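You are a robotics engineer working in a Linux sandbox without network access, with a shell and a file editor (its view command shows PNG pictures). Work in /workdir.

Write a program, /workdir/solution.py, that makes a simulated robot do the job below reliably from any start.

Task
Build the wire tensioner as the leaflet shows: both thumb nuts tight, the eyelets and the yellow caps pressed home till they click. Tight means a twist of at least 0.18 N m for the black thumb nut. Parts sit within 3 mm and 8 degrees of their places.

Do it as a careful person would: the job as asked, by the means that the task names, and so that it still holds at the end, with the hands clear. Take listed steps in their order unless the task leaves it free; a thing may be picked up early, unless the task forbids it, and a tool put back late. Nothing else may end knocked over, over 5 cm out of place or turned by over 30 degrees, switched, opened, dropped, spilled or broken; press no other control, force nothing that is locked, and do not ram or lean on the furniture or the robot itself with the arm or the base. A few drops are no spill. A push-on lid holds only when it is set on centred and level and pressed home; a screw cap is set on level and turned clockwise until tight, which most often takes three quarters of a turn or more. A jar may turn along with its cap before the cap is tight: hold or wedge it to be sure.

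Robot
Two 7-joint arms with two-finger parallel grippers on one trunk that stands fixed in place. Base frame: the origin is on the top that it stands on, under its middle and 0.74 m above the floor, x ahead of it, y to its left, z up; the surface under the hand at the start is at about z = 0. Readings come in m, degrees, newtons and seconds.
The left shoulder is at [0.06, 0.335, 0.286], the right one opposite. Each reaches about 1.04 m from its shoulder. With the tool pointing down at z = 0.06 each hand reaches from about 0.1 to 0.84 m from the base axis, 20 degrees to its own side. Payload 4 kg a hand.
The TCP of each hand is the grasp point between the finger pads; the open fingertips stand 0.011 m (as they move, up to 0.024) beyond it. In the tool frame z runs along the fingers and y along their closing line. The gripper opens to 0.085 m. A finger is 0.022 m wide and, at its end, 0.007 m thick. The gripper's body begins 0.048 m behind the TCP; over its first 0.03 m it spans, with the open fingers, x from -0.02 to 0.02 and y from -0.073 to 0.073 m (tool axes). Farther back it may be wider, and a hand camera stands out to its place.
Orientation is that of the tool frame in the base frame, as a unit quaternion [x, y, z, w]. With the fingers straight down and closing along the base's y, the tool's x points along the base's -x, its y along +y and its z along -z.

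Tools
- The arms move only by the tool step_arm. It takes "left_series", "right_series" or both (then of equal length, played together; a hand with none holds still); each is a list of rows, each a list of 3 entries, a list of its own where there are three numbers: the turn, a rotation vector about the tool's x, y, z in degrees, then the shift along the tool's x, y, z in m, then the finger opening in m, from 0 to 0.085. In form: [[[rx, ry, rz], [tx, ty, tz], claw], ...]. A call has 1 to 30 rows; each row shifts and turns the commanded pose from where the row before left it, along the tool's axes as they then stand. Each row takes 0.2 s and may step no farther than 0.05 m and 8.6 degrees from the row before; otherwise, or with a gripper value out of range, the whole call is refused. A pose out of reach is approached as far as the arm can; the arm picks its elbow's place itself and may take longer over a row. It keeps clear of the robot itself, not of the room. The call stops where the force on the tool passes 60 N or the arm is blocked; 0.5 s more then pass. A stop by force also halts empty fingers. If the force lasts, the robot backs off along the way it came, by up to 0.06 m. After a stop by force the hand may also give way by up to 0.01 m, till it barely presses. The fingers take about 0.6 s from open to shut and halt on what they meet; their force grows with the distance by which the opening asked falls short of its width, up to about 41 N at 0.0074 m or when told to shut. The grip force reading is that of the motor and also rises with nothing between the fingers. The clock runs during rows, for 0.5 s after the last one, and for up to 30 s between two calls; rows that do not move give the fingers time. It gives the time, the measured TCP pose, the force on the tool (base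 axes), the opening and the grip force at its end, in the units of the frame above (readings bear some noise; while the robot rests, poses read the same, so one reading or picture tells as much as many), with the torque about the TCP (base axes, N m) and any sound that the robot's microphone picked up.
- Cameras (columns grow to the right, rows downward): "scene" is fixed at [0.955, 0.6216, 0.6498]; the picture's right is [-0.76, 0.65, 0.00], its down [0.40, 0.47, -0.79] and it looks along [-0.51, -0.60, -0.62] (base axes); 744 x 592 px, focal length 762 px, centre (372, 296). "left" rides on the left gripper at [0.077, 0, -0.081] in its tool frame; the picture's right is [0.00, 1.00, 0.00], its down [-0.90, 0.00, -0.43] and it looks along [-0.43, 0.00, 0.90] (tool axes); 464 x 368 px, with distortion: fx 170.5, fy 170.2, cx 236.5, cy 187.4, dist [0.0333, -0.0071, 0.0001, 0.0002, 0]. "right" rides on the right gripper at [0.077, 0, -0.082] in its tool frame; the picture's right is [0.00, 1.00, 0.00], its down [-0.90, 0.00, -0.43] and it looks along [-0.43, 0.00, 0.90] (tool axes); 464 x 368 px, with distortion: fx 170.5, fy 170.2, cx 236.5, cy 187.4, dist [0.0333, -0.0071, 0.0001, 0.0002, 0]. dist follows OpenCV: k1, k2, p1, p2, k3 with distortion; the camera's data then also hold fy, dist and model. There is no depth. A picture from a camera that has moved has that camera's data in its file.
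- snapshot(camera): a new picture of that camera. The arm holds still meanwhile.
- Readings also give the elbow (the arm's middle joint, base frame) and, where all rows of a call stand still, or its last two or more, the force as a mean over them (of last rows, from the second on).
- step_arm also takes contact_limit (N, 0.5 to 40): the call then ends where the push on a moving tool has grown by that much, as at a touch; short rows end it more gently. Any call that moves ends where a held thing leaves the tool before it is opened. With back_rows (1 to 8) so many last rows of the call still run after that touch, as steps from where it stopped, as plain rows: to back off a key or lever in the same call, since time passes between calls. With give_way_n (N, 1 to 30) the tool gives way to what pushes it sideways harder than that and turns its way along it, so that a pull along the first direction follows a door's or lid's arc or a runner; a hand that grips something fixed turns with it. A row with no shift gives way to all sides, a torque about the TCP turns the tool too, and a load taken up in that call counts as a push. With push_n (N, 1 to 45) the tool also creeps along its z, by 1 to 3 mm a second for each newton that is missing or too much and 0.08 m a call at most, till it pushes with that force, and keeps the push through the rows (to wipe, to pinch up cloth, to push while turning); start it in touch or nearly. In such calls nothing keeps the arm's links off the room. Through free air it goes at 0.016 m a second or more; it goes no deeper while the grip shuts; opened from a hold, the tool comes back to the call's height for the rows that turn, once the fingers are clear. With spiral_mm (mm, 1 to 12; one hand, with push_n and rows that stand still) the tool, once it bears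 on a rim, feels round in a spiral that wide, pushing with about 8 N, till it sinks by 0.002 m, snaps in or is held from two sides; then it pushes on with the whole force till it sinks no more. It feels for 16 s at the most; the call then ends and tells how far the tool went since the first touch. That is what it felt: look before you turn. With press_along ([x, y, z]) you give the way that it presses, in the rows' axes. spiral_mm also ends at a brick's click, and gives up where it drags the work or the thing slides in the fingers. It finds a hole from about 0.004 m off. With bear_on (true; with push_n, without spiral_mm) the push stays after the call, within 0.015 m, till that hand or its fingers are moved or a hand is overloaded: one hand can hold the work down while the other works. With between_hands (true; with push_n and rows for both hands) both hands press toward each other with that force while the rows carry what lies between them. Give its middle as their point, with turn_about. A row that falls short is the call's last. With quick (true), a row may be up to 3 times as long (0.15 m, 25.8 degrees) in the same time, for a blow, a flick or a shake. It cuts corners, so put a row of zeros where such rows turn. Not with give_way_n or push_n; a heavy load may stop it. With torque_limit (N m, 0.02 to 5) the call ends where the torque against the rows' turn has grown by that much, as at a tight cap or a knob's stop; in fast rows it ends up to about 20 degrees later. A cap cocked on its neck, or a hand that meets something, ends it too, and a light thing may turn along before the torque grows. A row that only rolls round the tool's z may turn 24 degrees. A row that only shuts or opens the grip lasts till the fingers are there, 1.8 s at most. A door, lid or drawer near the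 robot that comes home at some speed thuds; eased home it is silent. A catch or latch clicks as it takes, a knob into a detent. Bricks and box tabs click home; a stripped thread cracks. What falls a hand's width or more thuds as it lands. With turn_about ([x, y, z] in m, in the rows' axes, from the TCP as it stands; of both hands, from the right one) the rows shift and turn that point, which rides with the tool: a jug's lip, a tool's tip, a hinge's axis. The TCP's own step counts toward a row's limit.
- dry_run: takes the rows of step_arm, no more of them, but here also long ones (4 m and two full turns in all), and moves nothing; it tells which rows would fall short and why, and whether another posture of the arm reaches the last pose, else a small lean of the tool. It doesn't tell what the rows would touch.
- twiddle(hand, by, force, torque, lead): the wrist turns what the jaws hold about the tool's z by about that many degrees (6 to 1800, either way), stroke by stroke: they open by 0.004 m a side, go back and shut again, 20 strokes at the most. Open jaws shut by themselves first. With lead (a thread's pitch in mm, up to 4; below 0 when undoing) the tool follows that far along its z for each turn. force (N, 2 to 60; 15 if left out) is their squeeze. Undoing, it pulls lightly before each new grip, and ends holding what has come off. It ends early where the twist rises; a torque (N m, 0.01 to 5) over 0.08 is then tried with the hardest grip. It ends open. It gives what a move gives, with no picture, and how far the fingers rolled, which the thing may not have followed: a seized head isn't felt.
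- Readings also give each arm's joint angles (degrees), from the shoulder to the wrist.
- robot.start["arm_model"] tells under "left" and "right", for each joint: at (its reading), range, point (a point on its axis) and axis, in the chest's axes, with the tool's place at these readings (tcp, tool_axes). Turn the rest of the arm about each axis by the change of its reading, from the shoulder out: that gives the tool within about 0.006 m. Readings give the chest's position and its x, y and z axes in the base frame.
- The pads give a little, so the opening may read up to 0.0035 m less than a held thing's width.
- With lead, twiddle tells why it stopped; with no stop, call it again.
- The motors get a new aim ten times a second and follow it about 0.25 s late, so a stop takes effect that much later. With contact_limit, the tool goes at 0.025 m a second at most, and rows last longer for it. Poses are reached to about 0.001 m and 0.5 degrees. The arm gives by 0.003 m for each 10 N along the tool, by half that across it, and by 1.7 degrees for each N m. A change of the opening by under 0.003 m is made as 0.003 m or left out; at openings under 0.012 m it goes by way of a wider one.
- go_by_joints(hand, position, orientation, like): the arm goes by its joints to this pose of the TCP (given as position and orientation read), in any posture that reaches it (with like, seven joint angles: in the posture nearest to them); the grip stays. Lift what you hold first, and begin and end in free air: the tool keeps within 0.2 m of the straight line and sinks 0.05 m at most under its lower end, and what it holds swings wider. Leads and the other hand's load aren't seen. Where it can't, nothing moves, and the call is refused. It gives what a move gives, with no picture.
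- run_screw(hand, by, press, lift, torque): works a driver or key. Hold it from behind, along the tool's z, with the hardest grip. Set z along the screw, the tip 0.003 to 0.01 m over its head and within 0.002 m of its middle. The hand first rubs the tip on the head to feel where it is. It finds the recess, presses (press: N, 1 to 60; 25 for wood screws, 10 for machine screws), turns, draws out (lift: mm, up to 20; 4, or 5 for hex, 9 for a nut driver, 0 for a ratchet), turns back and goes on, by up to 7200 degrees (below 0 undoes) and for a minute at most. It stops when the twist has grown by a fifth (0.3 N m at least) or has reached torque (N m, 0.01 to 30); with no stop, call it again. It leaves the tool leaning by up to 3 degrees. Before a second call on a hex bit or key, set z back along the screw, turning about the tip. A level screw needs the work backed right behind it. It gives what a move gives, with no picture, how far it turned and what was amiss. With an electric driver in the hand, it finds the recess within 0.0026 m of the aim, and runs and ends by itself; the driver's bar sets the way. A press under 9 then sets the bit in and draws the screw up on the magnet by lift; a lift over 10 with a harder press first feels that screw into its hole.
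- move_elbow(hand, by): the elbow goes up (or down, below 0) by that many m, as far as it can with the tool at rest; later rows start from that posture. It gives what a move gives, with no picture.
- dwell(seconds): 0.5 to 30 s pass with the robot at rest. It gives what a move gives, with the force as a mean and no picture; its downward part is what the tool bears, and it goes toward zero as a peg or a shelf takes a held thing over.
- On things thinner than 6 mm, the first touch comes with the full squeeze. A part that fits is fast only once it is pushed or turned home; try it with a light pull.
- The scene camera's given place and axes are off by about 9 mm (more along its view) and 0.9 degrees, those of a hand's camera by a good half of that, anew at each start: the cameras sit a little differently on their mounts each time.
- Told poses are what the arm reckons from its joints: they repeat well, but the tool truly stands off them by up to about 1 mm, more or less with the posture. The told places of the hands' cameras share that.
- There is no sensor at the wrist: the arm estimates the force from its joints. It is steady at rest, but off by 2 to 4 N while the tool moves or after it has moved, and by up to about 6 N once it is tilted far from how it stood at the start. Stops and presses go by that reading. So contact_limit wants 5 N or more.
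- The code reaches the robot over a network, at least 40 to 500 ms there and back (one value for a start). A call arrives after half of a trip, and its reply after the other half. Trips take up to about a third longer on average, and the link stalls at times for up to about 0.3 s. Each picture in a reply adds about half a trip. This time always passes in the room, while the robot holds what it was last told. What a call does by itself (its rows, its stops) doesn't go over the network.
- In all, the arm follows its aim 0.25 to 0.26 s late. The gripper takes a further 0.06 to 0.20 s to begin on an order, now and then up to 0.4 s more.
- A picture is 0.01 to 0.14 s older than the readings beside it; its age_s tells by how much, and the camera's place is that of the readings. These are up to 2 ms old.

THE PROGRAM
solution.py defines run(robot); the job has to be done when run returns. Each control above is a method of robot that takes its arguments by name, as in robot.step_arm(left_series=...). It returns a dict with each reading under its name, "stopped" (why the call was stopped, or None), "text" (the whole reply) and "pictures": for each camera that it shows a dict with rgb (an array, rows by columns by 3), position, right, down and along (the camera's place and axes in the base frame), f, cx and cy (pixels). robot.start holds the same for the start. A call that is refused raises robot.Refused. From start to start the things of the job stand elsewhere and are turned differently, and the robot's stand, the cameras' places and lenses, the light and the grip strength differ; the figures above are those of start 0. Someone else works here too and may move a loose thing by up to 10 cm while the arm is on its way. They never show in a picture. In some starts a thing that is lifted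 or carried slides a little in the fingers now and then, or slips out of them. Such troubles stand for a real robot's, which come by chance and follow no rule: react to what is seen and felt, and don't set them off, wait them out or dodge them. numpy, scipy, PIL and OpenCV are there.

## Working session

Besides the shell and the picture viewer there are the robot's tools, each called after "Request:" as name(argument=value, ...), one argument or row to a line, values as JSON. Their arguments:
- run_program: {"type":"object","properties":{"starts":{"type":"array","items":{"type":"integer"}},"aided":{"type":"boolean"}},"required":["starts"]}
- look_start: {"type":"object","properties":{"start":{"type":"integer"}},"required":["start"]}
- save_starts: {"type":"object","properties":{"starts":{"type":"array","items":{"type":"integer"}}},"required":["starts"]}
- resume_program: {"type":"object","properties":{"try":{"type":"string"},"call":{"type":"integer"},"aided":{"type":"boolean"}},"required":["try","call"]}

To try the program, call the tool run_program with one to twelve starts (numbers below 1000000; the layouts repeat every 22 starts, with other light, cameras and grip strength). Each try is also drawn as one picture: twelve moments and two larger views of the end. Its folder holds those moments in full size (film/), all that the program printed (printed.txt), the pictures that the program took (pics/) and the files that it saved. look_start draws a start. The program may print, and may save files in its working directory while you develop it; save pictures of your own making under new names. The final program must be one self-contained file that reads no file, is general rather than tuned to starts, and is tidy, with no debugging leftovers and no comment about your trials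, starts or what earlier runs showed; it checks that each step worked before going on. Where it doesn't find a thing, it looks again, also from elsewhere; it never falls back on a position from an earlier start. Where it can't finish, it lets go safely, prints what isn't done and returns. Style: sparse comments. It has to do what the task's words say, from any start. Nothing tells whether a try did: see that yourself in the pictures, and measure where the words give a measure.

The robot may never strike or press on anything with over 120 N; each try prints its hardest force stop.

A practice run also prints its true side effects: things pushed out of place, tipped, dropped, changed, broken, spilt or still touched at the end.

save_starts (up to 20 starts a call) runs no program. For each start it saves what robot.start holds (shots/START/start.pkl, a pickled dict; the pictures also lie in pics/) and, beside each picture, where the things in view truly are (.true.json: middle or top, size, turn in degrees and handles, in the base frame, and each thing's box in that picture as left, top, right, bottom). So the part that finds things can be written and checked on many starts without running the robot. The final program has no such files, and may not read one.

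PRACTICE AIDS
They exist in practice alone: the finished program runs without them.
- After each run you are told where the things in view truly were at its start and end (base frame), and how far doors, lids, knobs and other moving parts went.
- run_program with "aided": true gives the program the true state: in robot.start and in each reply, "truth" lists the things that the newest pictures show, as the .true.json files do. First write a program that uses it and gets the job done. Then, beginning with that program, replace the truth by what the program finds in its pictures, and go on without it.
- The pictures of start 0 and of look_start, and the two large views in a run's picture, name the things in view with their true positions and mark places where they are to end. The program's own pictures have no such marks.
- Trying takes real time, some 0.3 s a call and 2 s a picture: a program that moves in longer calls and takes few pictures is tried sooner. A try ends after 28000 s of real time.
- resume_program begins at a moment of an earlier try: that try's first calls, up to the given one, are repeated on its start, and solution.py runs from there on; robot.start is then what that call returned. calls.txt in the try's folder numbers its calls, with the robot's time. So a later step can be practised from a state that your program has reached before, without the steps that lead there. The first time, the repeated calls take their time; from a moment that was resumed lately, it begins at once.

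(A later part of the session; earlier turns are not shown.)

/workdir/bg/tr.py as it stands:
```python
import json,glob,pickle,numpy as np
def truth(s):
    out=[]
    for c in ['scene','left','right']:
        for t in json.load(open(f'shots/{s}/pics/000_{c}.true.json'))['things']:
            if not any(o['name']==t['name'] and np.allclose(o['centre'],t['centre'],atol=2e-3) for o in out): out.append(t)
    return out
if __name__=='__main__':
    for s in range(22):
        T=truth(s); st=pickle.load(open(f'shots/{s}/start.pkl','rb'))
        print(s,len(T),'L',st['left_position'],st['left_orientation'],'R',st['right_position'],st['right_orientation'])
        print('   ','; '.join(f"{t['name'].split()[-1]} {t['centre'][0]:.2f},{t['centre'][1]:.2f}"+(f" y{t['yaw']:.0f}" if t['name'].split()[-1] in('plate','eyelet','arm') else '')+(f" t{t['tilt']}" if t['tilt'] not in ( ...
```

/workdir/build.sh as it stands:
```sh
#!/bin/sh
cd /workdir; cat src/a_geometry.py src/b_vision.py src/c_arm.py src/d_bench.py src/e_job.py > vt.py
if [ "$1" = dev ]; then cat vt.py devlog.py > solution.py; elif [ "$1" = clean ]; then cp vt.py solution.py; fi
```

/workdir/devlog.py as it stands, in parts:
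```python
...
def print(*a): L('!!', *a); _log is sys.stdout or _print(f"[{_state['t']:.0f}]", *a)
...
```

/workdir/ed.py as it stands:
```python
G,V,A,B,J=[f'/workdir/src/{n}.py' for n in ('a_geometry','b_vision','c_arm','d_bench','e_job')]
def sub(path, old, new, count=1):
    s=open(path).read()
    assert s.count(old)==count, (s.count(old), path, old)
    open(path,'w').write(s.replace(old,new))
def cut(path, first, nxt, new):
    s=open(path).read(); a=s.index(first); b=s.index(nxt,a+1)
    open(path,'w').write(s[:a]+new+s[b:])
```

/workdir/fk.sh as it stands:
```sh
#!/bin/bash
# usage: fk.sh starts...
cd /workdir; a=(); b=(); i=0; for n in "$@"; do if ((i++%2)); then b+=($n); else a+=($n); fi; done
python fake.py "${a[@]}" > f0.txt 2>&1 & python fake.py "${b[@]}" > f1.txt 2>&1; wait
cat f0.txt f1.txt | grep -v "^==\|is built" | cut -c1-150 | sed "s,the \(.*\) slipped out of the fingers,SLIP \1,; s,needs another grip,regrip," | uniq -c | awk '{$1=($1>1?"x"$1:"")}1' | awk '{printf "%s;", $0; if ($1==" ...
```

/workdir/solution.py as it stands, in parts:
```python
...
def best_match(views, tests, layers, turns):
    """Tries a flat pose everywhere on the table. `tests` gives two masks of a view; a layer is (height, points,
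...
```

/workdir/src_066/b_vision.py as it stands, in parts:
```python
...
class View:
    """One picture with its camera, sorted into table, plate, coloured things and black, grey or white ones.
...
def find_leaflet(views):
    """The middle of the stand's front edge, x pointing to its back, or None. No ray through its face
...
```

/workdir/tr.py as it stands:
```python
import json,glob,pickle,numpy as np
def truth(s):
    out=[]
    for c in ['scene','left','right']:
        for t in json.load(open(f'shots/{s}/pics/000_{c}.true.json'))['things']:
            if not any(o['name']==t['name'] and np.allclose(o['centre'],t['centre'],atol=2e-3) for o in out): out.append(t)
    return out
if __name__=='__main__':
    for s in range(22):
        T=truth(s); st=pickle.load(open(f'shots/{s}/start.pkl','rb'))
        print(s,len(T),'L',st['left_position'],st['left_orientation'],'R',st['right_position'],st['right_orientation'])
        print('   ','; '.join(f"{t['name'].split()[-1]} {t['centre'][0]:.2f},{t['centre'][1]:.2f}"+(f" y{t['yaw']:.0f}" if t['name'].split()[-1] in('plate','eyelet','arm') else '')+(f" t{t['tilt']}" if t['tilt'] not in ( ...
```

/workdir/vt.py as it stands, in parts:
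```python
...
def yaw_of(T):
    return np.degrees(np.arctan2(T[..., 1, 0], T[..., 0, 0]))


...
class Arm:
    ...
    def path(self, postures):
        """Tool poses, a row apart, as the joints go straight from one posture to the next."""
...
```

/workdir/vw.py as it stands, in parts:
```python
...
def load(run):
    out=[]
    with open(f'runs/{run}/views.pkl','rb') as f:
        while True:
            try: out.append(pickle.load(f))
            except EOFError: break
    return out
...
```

```bash
cd /workdir; grep -h "RESULT 18 " *.txt | cut -c1-200; LOG=1 python fake.py 18 > l18.txt 2>&1; grep -n "BEARINGS\|STEP\|!!\|stroke\|pick \|examined\|RESULT" l18.txt | cut -c1-420 | head -70; python - <<'EOF'
from tr import truth
print([(t['name'][-8:],t['centre'][:2]) for t in truth(18)])
EOF
```

```text
   RESULT 18 ok t 1679 calls 839 pics 220 cpu 145 [(494, 'right', 'fix', -5), (236, 'dropped', 'eyelet', 5), (492, 'right', 'thing', -7)]
 * moved pulley; * moved wheel; * moved pad; * slid eyelet; RESULT 18 ok t 1000 calls 455 pics 86 cpu 36 [];
 * lies 90; SLIP eyelet; * on the plate; SLIP pad; * lies 90; SLIP lever; * lies 90; SLIP cap; * on the plate; * lies 180; SLIP cap; the cap does not look as it should;x2 * lies 180; the cap on the pi
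38:[62 146s] BEARINGS (683.3,37.4,0.0 y178.1) lever 181,-301; cap 195,-202; eyelet 339,-144; cap 454,-173; pulley 148,46; cap 184,92; eyelet 460,14; nut 73,101; disc 176,232; nut 217,405; pulley 99,-56; pad 374,387; pad 160,337; wheel 456,287
39:[62 146s] STEP eyelet in the IN slot real 12
40:[62 146s]   pick left eyelet (339.0,-144.0,0.0 y39.8) (334,-148,28 h-140 t-15) aside e4.0 s0.93 w0.88
52:[78 166s]   pick left eyelet (424.7,-50.3,0.0 y45.2) (414,-62,25 h45 t50) direct e2.4 s1.00 w1.00
68:[104 207s] STEP eyelet in the OUT slot real 14
69:[105 208s]   pick right eyelet (458.1,19.1,0.0 y-1.8) (451,19,28 h178 t-15) aside e6.2 s0.98 w0.92
82:[123 239s]   pick right eyelet (422.1,53.0,0.0 y-45.4) (410,65,24 h-45 t55) direct e2.5 s1.00 w1.00
98:[148 280s] STEP lower steel disc real 17
105:[159 293s]   examined disc -> disc (522.0,102.0,0.0 y0.0)  tilt 0 doubt 0 []
106:[159 293s]   pick right disc (175.9,231.5,0.0 y0.0) (176,232,24 h75 t0) direct e1.5 s0.97 w0.77
122:[182 323s] STEP lower pad real 21
123:[182 323s]   pick right pad (373.8,387.2,0.0 y-0.0) (373,385,27 h60 t15) aside e4.0 s0.62 w1.00
134:[197 345s]   pick right pad (425.2,74.8,0.0 y-0.0) (425,75,25 h105 t0) direct e2.1 s0.66 w1.00
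148:[216 370s] STEP upper pad real 24
149:[216 370s]   pick right pad (159.4,336.7,0.0 y0.0) (164,334,28 h-30 t-30) aside e4.1 s0.66 w1.00
160:[231 393s]   pick right pad (425.7,-2.7,0.0 y0.0) (426,-3,25 h105 t0) direct e2.6 s0.56 w1.00
174:[253 420s] STEP upper steel disc real 27
175:[253 420s] !! found no disc that can be taken and fitted
176:[253 420s] STEP upper steel disc real 27
191:[274 454s]   examined disc -> disc (522.0,102.0,0.0 y0.0)  tilt 0 doubt 0 []
192:[274 454s] !! found no disc that can be taken and fitted
193:[274 454s] STEP upper steel disc real 31
206:[294 485s]   examined disc -> disc (522.1,102.0,0.0 y0.0)  tilt 0 doubt 0 []
207:[294 485s]   stroke right top (516,104,32 h75 t0) r30 [-25.   0.] slack 0.006
212:[300 497s] !! found no disc that can be taken and fitted
213:[300 497s] STEP upper steel disc real 39
217:[306 505s]   examined disc -> disc (522.0,101.9,0.0 y0.0)  tilt 0 doubt 0 []
218:[306 505s] !! found no disc that can be taken and fitted
219:[306 505s] STEP upper steel disc real 40
234:[330 546s]   examined disc -> disc (522.1,102.0,0.0 y0.0)  tilt 0 doubt 0 []
235:[330 546s] !! found no disc that can be taken and fitted
236:[330 546s] STEP upper steel disc real 45
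249:[349 575s]   examined disc -> disc (522.2,102.0,3.1 y73.9) askew tilt 17 doubt 0 []
250:[349 575s]   stroke right top (516,105,41 h150 t-35) r0 [-25.   0.] slack 0.0
251:[349 575s]   stroke right top (516,105,41 h150 t-35) r0 [-25.   0.] slack 0.006
256:[355 589s] !! found no disc that can be taken and fitted
257:[355 589s] STEP upper steel disc real 53
263:[363 603s]   examined disc -> disc (522.1,102.0,0.0 y0.0)  tilt 0 doubt 0 []
264:[363 603s] !! found no disc that can be taken and fitted
265:[363 603s] STEP upper steel disc real 54
277:[381 632s]   examined disc -> disc (522.0,102.0,0.0 y0.0)  tilt 0 doubt 0 []
278:[381 632s] !! found no disc that can be taken and fitted
279:[381 632s] STEP upper steel disc real 57
293:[404 671s]   examined disc -> disc (521.9,101.9,0.0 y0.0)  tilt 0 doubt 0 []
294:[404 671s]   stroke right top (516,104,32 h75 t0) r30 [-25.   0.] slack 0.006
299:[410 682s] !! found no disc that can be taken and fitted
300:[410 682s] STEP upper steel disc real 67
304:[416 689s]   examined disc -> disc (522.1,101.9,0.0 y0.0)  tilt 0 doubt 0 []
305:[416 689s] !! found no disc that can be taken and fitted
306:[416 689s] STEP upper steel disc real 68
323:[442 735s]   examined disc -> disc (522.0,101.9,0.0 y0.0)  tilt 0 doubt 0 []
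324:[442 735s] !! found no disc that can be taken and fitted
325:[442 735s] STEP upper steel disc real 73
343:[471 781s]   examined disc -> disc (522.3,102.0,3.0 y-31.2) askew tilt 16 doubt 0 []
344:[471 781s]   stroke right top (517,105,41 h150 t-35) r0 [-25.   0.] slack 0.0
349:[477 795s] !! found no disc that can be taken and fitted
350:[477 795s] STEP upper steel disc real 78
356:[485 809s]   examined disc -> disc (522.1,101.9,0.0 y0.0)  tilt 0 doubt 0 []
357:[485 809s] !! found no disc that can be taken and fitted
358:[485 809s] STEP upper steel disc real 79
372:[508 849s]   examined disc -> disc (522.3,102.0,3.0 y-176.7) askew tilt 16 doubt 0 []
373:[508 849s]   pick right disc (522.3,102.0,3.0 y-176.7) (520,102,29 h176 t-26) aside e0.2 s1.00 w0.79
385:[524 871s]   pick right disc (425.0,0.1,0.0 y0.0) (425,0,24 h105 t0) direct e2.5 s0.66 w0.79
399:[541 891s] STEP tension wheel real 88
400:[541 891s]   pick right wheel (456.1,287.0,0.0 y-0.0) (453,287,24 h-0 t25) aside e4.5 s0.94 w0.90
413:[558 917s]   pick right wheel (425.1,100.2,0.0 y0.0) (425,100,21 h105 t0) direct e2.3 s1.00 w0.91
428:[576 942s] STEP thumb nut over the discs real 90
429:[576 942s]   pick right nut (72.2,100.9,0.0 y-0.0) (72,101,25 h105 t0) direct e2.4 s0.62 w0.22
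447:[609 1165s] STEP thumb nut over the wheel real 92
448:[609 1165s]   pick right nut (217.0,405.0,0.0 y-0.0) (217,402,27 h90 t15) aside e4.2 s0.59 w0.22
[('er plate', [0.295, 0.05]), ('ure disc', [0.522, 0.102]), ('iper pad', [0.372, 0.385]), ('iper pad', [0.16, 0.336]), ('ure disc', [0.176, 0.232]), ('on wheel', [0.456, 0.287]), ('ncer arm', [0.181, -0.301]), ('e pulley', [0.099, -0.056]), ('e pulley', [0.148, 0.046]), ('humb nut', [0.217, 0.405]), ('humb nut', [0.072, 0.101]), ('ning cap', [0.184, 0.092]), ('ning cap', [0.195, -0.202]), ('ning cap', [0.454, -0.173]), ('e eyelet', [0.456, 0.016]), ('e eyelet', [0.339, -0.144])]
```

```bash
cd /workdir; grep -n "def find_leaflet" -B22 -A32 src/b_vision.py; sed -n 1,75p src/b_vision.py; cat src_053/[a-e]_*.py > vt53.py; python - <<'EOF'
import pickle,glob,os,numpy as np, vt, vt53
for n in sorted(int(os.path.basename(p)) for p in glob.glob('shots/*')):
    s=pickle.load(open(f'shots/{n}/start.pkl','rb')); out=[]
    for m in (vt53,vt):
        L=m.find_leaflet([m.View(p) for p in s['pictures'].values()]); out.append(None if L is None else (*(L[:2,3]*1e3).round().astype(int).tolist(),round(float(m.yaw_of(L)))))
    print(n,n%22,out,'' if out[0] and out[1] and np.abs(np.subtract(*out)).max()<15 else '<<<<')
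EOF
```

```text
178-
179-
180-def find_plate(views):
181-    """The plate's rough pose, up to half a turn, or None."""
182-    layers = [(PLATE_TOP, ON_PLATE, lambda green, blue: np.sign(blue - green)),
183-              (PLATE_TOP, OFF_PLATE, lambda green, blue: np.sign(green - blue))]
184-    pose, score = best_match(views, lambda view: (view.green, view.blue), layers, np.arange(0, 180, 3))
185-    return pose if score > .25 else None
186-
187-
188-def plate_has_left(view, plate):
189-    def showing(mask, points, height=PLATE_TOP):
190-        points = carry(plate, np.c_[points, np.full(len(points), height)])
191-        values, seen = view.read(mask, points)
192-        return values & seen & (norm(points - view.eye, axis=1) < min(.45, 2.5 * view.eye[2]))
193-
194-    right = showing(view.blue, ON_PLATE).sum() + showing(view.green, OFF_PLATE).sum()
195-    blue_beside = showing(view.blue, OFF_PLATE) & showing(view.blue, OFF_PLATE, 0)
196-    wrong = showing(view.green, ON_PLATE).sum() + blue_beside.sum()
197-    return wrong > 3 + .06 * right
198-
199-
200:def find_leaflet(views):
201-    """The middle of the stand's front edge, x pointing to its back, or None. No ray through its face
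202-    can have reached the table, and the table shows in front of it and on both sides."""
203-    def tests(view):
204-        blue = cv2.blur(view.blue.astype(np.float32), (25, 25))
205-        light = view.image[..., 2] > 90
206-        paper = cv2.blur((view.plain & light).astype(np.float32), (25, 25))
207-        return view.green | view.blue & (paper < .03), light & (paper > .1) & (blue > .02)
208-
209-    half, slope = LEAFLET_WIDTH / 2, np.radians(LEAFLET_SLOPE)
210-    across = np.linspace(12 - half, half - 12, 12)
211-    layers = [(0., patch([-12, -30], across), lambda free, printed: np.sign(free) - .3)]
212-    for up in (12, 60, 140, 220):
213-        back, height = up * np.cos(slope), round(up * np.sin(slope)) * MM
214-        layers += [(height, patch([back], across), lambda free, printed: np.where(free, -2, np.sign(printed))),
215-                   (height, patch([back - 8, back + 8], [-half - 14, half + 14]), lambda free, printed: np.sign(free))]
216-    pose, score = best_match(views, tests, layers, np.arange(0, 360, 4))
217-    if score < .3:
218-        return None
219-    foot = rim(block(20, 0, 40, LEAFLET_WIDTH, 0, 0), LIGHT, 120)
220-    foot[:, 2] = foot[:, 0] * np.tan(slope)
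221-    near = [view for view in views if gap(view.pose, pose) < .7]
222-    return fit(near, foot[foot[:, 3] <= 0], pose, (10, 6, 3, 2))[0] if near else pose
223-
224-
225-@dataclass(eq=False)
226-class Thing:
227-    """A loose part, or with no kind anything else on the table. Till it is `checked`, it may lie any way up."""
228-    kind: str
229-    colour: str
230-    pose: np.ndarray
231-    prisms: list
232-    seen_from: float
# ---------------------------------------------------------------- vision

def shrunk(mask, size):
    return cv2.erode(mask.astype(np.uint8), np.ones((size, size), np.uint8)) > 0


def balanced(image):
    """The picture with a strong warm or cold cast toned down, going by the green of the table."""
    r, g, b = np.moveaxis(image[::4, ::4], -1, 0)
    green = (g > 1.1 * np.maximum(r, b) + 4) & (np.minimum(r, b) > 10)
    if not green.any():
        return image
    warmth = np.median(r[green] / b[green])
    gains = (np.clip(warmth, .73, .85) / warmth) ** np.float32([1, .5, 0])
    return np.float32(np.minimum(image * gains / gains.min(), 255))


class View:
    """One picture with its camera, sorted into table, plate, coloured things and black, grey or white ones.
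    `mount` corrects the camera's told place."""

    def __init__(self, picture, mount=None):
        self.image = balanced(np.asarray(picture['rgb'], np.float32))
        self.told = frame_from(picture['position'], [picture['right'], picture['down'], picture['along']])
        self.focal = np.array([picture['f'], picture.get('fy', picture['f'])])
        self.centre = np.array([picture['cx'], picture['cy']])
        self.lens = np.array(picture.get('dist', np.zeros(5)), float)
        self.size = np.array(self.image.shape[1::-1])
        self.remount(np.zeros(6) if mount is None else mount)
        r, g, b = cv2.split(cv2.GaussianBlur(self.image, (0, 0), .6))
        tinted = .8 * np.maximum(g, b) - r > 8
        self.green, self.blue = tinted & (g > b), tinted & (b > 1.2 * g)
        self.ground = self.green | self.blue
        self.warm = ~tinted & ((r - g > .12 * r + 8) | (g - b > .35 * g + 15) | (r - g > 18) & (b > g + 4))
        self.plain = ~tinted & ~self.warm
        self.white = min(255, 1.7 * np.median(g[self.green])) if self.green.any() else 238.

    def remount(self, mount):
        self.mount, self.pose = mount, self.told @ nudge(mount)
        self.eye = self.pose[:3, 3]

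    def project(self, points, pose=None):
        local = carry(inv(self.pose if pose is None else pose), points)
        x, y = np.moveaxis(local[..., :2] / np.maximum(local[..., 2:], 1e-6), -1, 0)
        k1, k2, p1, p2 = self.lens[:4]
        r2 = x * x + y * y
        radial = 1 + k1 * r2 + k2 * r2 * r2
        bent = np.stack([x * radial + 2 * p1 * x * y + p2 * (r2 + 2 * x * x),
                         y * radial + p1 * (r2 + 2 * y * y) + 2 * p2 * x * y], -1)
        return np.where(r2[..., None] < 4.5, bent * self.focal + self.centre, -1e4)

    def shows(self, pixels, border=2):
        return ((pixels > border) & (pixels < self.size - 1 - border)).all(-1)

    def on_plane(self, pixels, z):
        matrix = np.array([[self.focal[0], 0, self.centre[0]], [0, self.focal[1], self.centre[1]], [0, 0, 1]])
        flat = cv2.undistortPoints(np.asarray(pixels, float).reshape(-1, 1, 2), matrix, self.lens)[:, 0]
        rays = np.c_[flat, np.ones(len(flat))] @ self.pose[:3, :3].T
        return self.eye + rays * (z - self.eye[2]) / np.minimum(rays[:, 2:], -1e-3)

    def read(self, image, points):
        """The image's values where the points appear, and whether they do."""
        pixels = self.project(points)
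        column, row = np.clip(pixels.round().astype(int), 0, self.size - 1).T
        return image[row, column], self.shows(pixels)

    def shape(self, prisms, pose):
        """The pixels that a part covers."""
        shape = np.zeros(self.ground.shape, np.uint8)
        for prism in prisms:
            top = rim(prism, LIGHT)[:, :3]
            pixels = self.project(carry(pose, np.vstack([top, top - (0, 0, prism[6] - prism[5])])))
            pixels = pixels[pixels[:, 0] > -1e4]
            if len(pixels):
                cv2.fillConvexPoly(shape, cv2.convexHull(pixels.round().astype(np.int32)), 1)
0 0 [(555, -171, -91), (555, -171, -91)] 
1 1 [(534, 179, 0), (534, 179, 0)] 
2 2 [(592, 248, 86), (592, 248, 86)] 
3 3 [(569, -75, 2), (569, -75, 2)] 
4 4 [(598, -104, -5), (598, -104, -5)] 
5 5 [(578, -164, 2), (578, -164, 2)] 
6 6 [(561, 126, 1), (561, 126, 1)] 
7 7 [(551, -224, -93), (551, -224, -93)] 
8 8 [(541, 195, 0), (541, 195, 0)] 
9 9 [(546, 139, -5), (546, 139, -5)] 
10 10 [(573, 244, 89), (573, 244, 89)] 
11 11 [(391, -262, -86), (391, -262, -86)] 
12 12 [(502, 91, 3), (500, 124, 3)] <<<<
13 13 [(579, -33, -3), (579, -33, -3)] 
14 14 [(497, 256, 90), (497, 256, 90)] 
15 15 [(425, 94, 0), (425, 94, 0)] 
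16 16 [(506, -237, -88), (506, -237, -88)] 
17 17 [(509, 216, 90), (509, 216, 90)] 
18 18 [(614, 34, 9), (691, 37, 176)] <<<<
19 19 [(534, 229, 88), (535, 229, 88)] 
20 20 [(536, 241, 92), (536, 241, 92)] 
21 21 [(569, 2, -2), (569, 2, -2)] 
22 0 [(560, -172, -92), (560, -172, -92)] 
23 1 [(536, 188, -1), (536, 188, -1)] 
24 2 [(571, 255, 86), (596, 254, 86)] <<<<
25 3 [(616, -99, -3), (616, -99, -3)] 
26 4 [(588, -111, -6), (588, -111, -6)] 
27 5 [(574, -161, 2), (574, -161, 2)] 
28 6 [(564, 129, 1), (564, 129, 1)] 
29 7 [(533, -215, -94), (533, -215, -94)] 
30 8 [(538, 193, 1), (538, 193, 1)] 
31 9 [(544, 144, -5), (544, 144, -5)] 
32 10 [(589, 242, 89), (589, 242, 89)] 
33 11 [(449, -239, -95), (449, -239, -95)] 
34 12 [(502, 94, 3), (502, 94, 3)] 
35 13 [(576, -39, -2), (576, -39, -2)] 
36 14 [(504, 264, 91), (504, 264, 91)] 
37 15 [(425, 108, 1), (425, 108, 1)] 
38 16 [(514, -231, -87), (514, -231, -87)] 
39 17 [(530, 218, 89), (530, 218, 89)] 
68 2 [(572, 249, 86), (572, 249, 86)] 
82 16 [(516, -228, -88), (516, -228, -88)] 
251 9 [(550, 140, -6), (551, 144, -6)] 
252 10 [(568, 242, 90), (568, 242, 90)] 
```

View /workdir/shots/18/pics/000_scene.png

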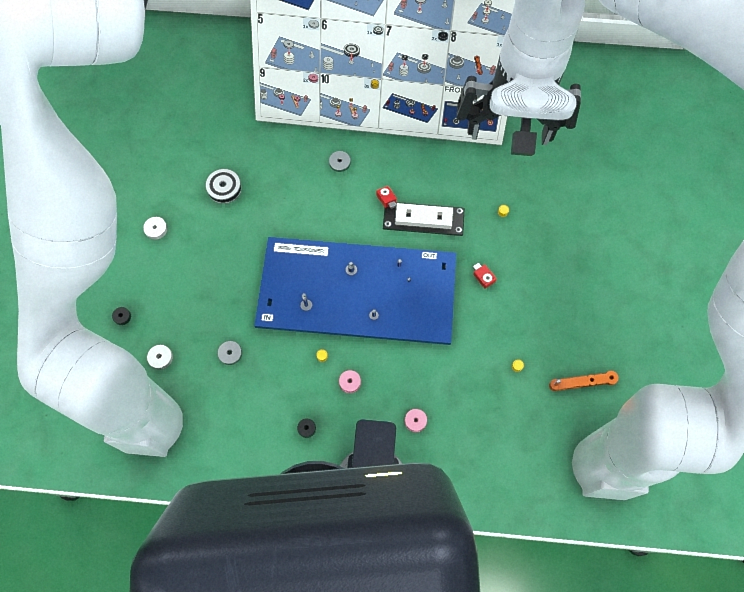

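```bash
cd /workdir; sed -n 160,178p src/b_vision.py; cat > t_lf.py <<'EOF'
import pickle,glob,os,numpy as np, vt
bm=vt.best_match
def spy(views,tests,layers,turns):
    global out
    out=[]
    for c in (0,90,-90,180):
        p,s=bm(views,tests,layers,np.arange(c-44,c+45,4)); out.append((round(float(s),2),*(p[:2,3]*1e3).round().astype(int).tolist(),round(float(vt.yaw_of(p)))))
    return p,0
vt.best_match=spy
for n in sorted(int(os.path.basename(p)) for p in glob.glob('shots/*')):
    s=pickle.load(open(f'shots/{n}/start.pkl','rb'))
    vt.find_leaflet([vt.View(p) for p in s['pictures'].values()]); print(n,n%22,sorted(out,reverse=True)[:3])
EOF
python t_lf.py
```

```text
    best_score, best_pose = -np.inf, None
    for yaw in turns:
        score = 0
        for layer, (_, points, _) in zip(maps, layers):
            for i, j in (points @ frame(yaw=yaw)[:2, :2].T / cell).round().astype(int) + pad:
                score = score + layer[j:j + len(ys), i:i + len(xs)]
        k = score.argmax()
        if score.flat[k] > best_score:
            best_score, best_pose = score.flat[k], frame(x[k], y[k], 0, yaw)
    return best_pose, best_score / sum(len(points) for _, points, _ in layers)


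def patch(xs, ys):
    return np.c_[tuple(grid(xs, ys))] * MM


ON_PLATE = patch(np.linspace(-138, 138, 10), np.linspace(-63, 63, 5))
OFF_PLATE = np.vstack([patch(np.linspace(-140, 140, 10), [-88, 88]), patch([-163, 163], np.linspace(-65, 65, 5))])

0 0 [(0.66, 544, -164, -90), (0.52, 336, -372, -4), (0.32, 472, -388, 176)]
1 1 [(0.5, 536, 172, 0), (0.4, 1392, -236, 180), (0.32, 728, 236, 118)]
2 2 [(0.57, 584, 236, 86), (0.41, 616, 356, -94), (0.37, 600, 404, -152)]
3 3 [(0.5, 592, -84, 0), (0.32, 728, -84, 140), (0.29, 736, -76, 134)]
4 4 [(0.46, 600, -108, -8), (0.25, 816, 92, -94), (0.24, 704, -140, 156)]
5 5 [(0.75, 584, -164, 0), (0.51, 680, -172, 164), (0.49, 744, -116, -122)]
6 6 [(0.52, 568, 116, 0), (0.38, 920, 260, -134), (0.37, 896, 268, -136)]
7 7 [(0.45, 560, -228, -94), (0.26, 720, -556, 140), (0.25, 312, -404, -8)]
8 8 [(0.46, 544, 196, 4), (0.25, 696, 228, 130), (0.22, 664, 468, -54)]
9 9 [(0.52, 552, 132, -4), (0.32, 760, 332, -94), (0.32, 720, 116, 118)]
10 10 [(0.57, 608, 244, 94), (0.33, 448, 516, -102), (0.33, 336, 372, 28)]
11 11 [(0.43, 440, -268, -98), (0.32, 144, -356, -36), (0.24, -72, 228, 110)]
12 12 [(0.43, 512, 124, 0), (0.29, 688, 108, 126), (0.26, 792, 228, -130)]
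13 13 [(0.46, 584, -36, 0), (0.3, 648, -36, -172), (0.25, 728, -252, 86)]
14 14 [(0.74, 504, 260, 90), (0.45, 448, 420, -62), (0.45, 392, 428, -32)]
15 15 [(0.77, 416, 108, 0), (0.53, 560, 124, 168), (0.46, 600, 108, -122)]
16 16 [(0.66, 512, -236, -86), (0.42, 728, -436, 180), (0.38, 536, -484, 98)]
17 17 [(0.84, 520, 212, 90), (0.52, 784, 332, 144), (0.52, 496, 436, -94)]
18 18 [(0.5, 704, 44, 168), (0.5, 632, 60, 0), (0.37, 768, -92, 122)]
19 19 [(0.75, 520, 228, 86), (0.47, 256, 380, 28), (0.45, 664, 404, -156)]
20 20 [(0.51, 544, 252, 94), (0.3, 1216, -148, -4), (0.3, 488, 524, -66)]
21 21 [(0.71, 592, -4, 0), (0.46, 744, -244, 78), (0.45, 768, 116, -118)]
22 0 [(0.72, 552, -164, -90), (0.47, 560, -372, 82), (0.46, 360, -388, 0)]
23 1 [(0.49, 552, 188, -4), (0.27, 712, -44, 86), (0.22, 696, 164, 136)]
24 2 [(0.43, 584, 268, 86), (0.25, 888, 380, 144), (0.22, 1328, -140, -8)]
25 3 [(0.46, 600, -92, 0), (0.29, 680, -92, 160), (0.24, 720, -84, 130)]
26 4 [(0.46, 592, -100, -8), (0.27, 688, -124, 160), (0.26, 744, -100, 122)]
27 5 [(0.45, 576, -172, 4), (0.29, 672, -164, 156), (0.28, 904, 380, -50)]
28 6 [(0.71, 560, 124, 0), (0.49, 776, 76, 152), (0.45, 760, 260, -114)]
29 7 [(0.43, 552, -220, -94), (0.21, 1160, 220, -12), (0.2, 664, 716, 118)]
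30 8 [(0.53, 552, 188, 0), (0.34, 640, 188, 176), (0.33, 728, 236, 118)]
31 9 [(0.46, 544, 140, -4), (0.32, 616, 100, 172), (0.25, 704, 28, 118)]
32 10 [(0.51, 592, 252, 90), (0.33, 552, 420, -140), (0.3, 456, 548, -62)]
33 11 [(0.46, 424, -236, -94), (0.3, 632, -556, 66), (0.27, 440, -428, 24)]
34 12 [(0.8, 504, 100, 4), (0.54, 656, 356, -70), (0.53, 640, 108, -176)]
35 13 [(0.51, 584, -36, -4), (0.33, 928, 12, -168), (0.33, 736, -36, 122)]
36 14 [(0.43, 496, 268, 90), (0.25, 480, 452, -156), (0.22, 408, 540, -54)]
37 15 [(0.53, 432, 100, 0), (0.32, 592, 20, 126), (0.3, 584, 52, 140)]
38 16 [(0.5, 512, -236, -86), (0.24, 624, -652, 144), (0.24, 504, -428, 12)]
39 17 [(0.75, 512, 220, 90), (0.43, 576, 444, -130), (0.42, 376, 420, 0)]
68 2 [(0.43, 568, 244, 86), (0.27, 224, 428, 36), (0.24, 528, 396, -140)]
82 16 [(0.49, 520, -228, -86), (0.29, 984, -444, -140), (0.21, 1392, -332, 0)]
251 9 [(0.8, 544, 132, -4), (0.54, 696, 148, -176), (0.51, 744, 356, -86)]
252 10 [(0.43, 560, 244, 90), (0.29, 848, 348, 144), (0.2, 1264, -180, 8)]
```

```bash
cd /workdir; python - <<'EOF'
from ed import *
sub(V,"pose, score = best_match(views, tests, layers, np.arange(0, 360, 4))","pose, score = best_match(views, tests, layers, np.arange(-112, 113, 4))")
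sub(V,'''    """The middle of the stand's front edge, x pointing to its back, or None. No ray through its face
    can have reached the table, and the table shows in front of it and on both sides."""''','''    """The middle of the stand's front edge, x pointing to its back, or None. It faces the robot, no ray through
    its face can have reached the table, and the table shows in front of it and on both sides."""''')
EOF
./build.sh clean; awk 'length>120' solution.py; grep -n "truth\|open(\|pickle\|_state\|sleep" solution.py; TROUBLE=1 ./fk.sh 18 3; diff solution_066.py solution.py; cp -r src src_069; cp solution.py solution_069.py
```

```text
 * moved pulley; the lever regrip; * slid pulley; RESULT 18 ok t 1039 calls 493 pics 91 cpu 34 [(74, 'dropped', 'eyelet', 5)];
x3 * go_by_joints; * moved disc; RESULT 3 ok t 989 calls 443 pics 78 cpu 31 [];
364a365
> LEVER_TIP = replace(STEPS[-1], name='tip of the dancer arm', seat=LEVER_SEAT @ STEPS[-1].seat, on_lever=False)
566,567c567,568
<     """The middle of the stand's front edge, x pointing to its back, or None. No ray through its face
<     can have reached the table, and the table shows in front of it and on both sides."""
---
>     """The middle of the stand's front edge, x pointing to its back, or None. It faces the robot, no ray through
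>     its face can have reached the table, and the table shows in front of it and on both sides."""
581c582
<     pose, score = best_match(views, tests, layers, np.arange(0, 360, 4))
---
>     pose, score = best_match(views, tests, layers, np.arange(-112, 113, 4))
1960c1961
<     def go_over(self, step, choices, whole_turn=False):
---
>     def go_over(self, step, choices, yaws=range(0, 360, 15), whole_turn=False):
1962c1963
<         upright = frame(yaw=np.arange(0, 360, 15))
---
>         upright = frame(yaw=np.array(yaws))
2029a2031,2051
>     def centre_lever(self):
>         """The dancer arm has play on its pins: fingers that shut across it bring its tip to the middle."""
>         bench, choices = self.bench, grips(22, (0, -20, 20, 35), floor=3)
>         arm, seated = self.go_over(LEVER_TIP, choices, yaws=(-20, 0, 20, 160, 180, 200))
>         above = arm.aim
>         for _ in range(2):
>             if not arm.is_at(seated):
>                 arm.feel(seated)
>         if not arm.is_at(seated):
>             self.balk(arm, seated, f'something is in the way of the fingers at the {LEVER_TIP.name}')
>         arm.move(seated, within=.4 * MM)
>         arm.set_claw(0)
>         held = abs(arm.opening - KINDS['cap'].width * MM) < 3.5 * MM
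>         arm.set_claw(choices[0].opening)
>         arm.move(above)
>         bench.lever = LEVER_SEAT
>         self.pilot.look_down(arm, above)
>         self.follow_plate(arm)
>         if not held or abs(yaw_of(inv(LEVER_SEAT) @ bench.lever)) > 1.8:
>             raise Retry(f'the {LEVER_TIP.name} is not in its place')
> 
2057a2080,2081
>         if step is LEVER_TIP:
>             return self.centre_lever()
2096c2120
<     left = list(STEPS)
---
>     left = STEPS + [LEVER_TIP]
2101c2125
<     left = [step for step in STEPS if step in left or step.kind in CLICKING and step not in builder.clicked]
---
>     left = [step for step in STEPS if step.kind in CLICKING and step not in builder.clicked + left] + left
```

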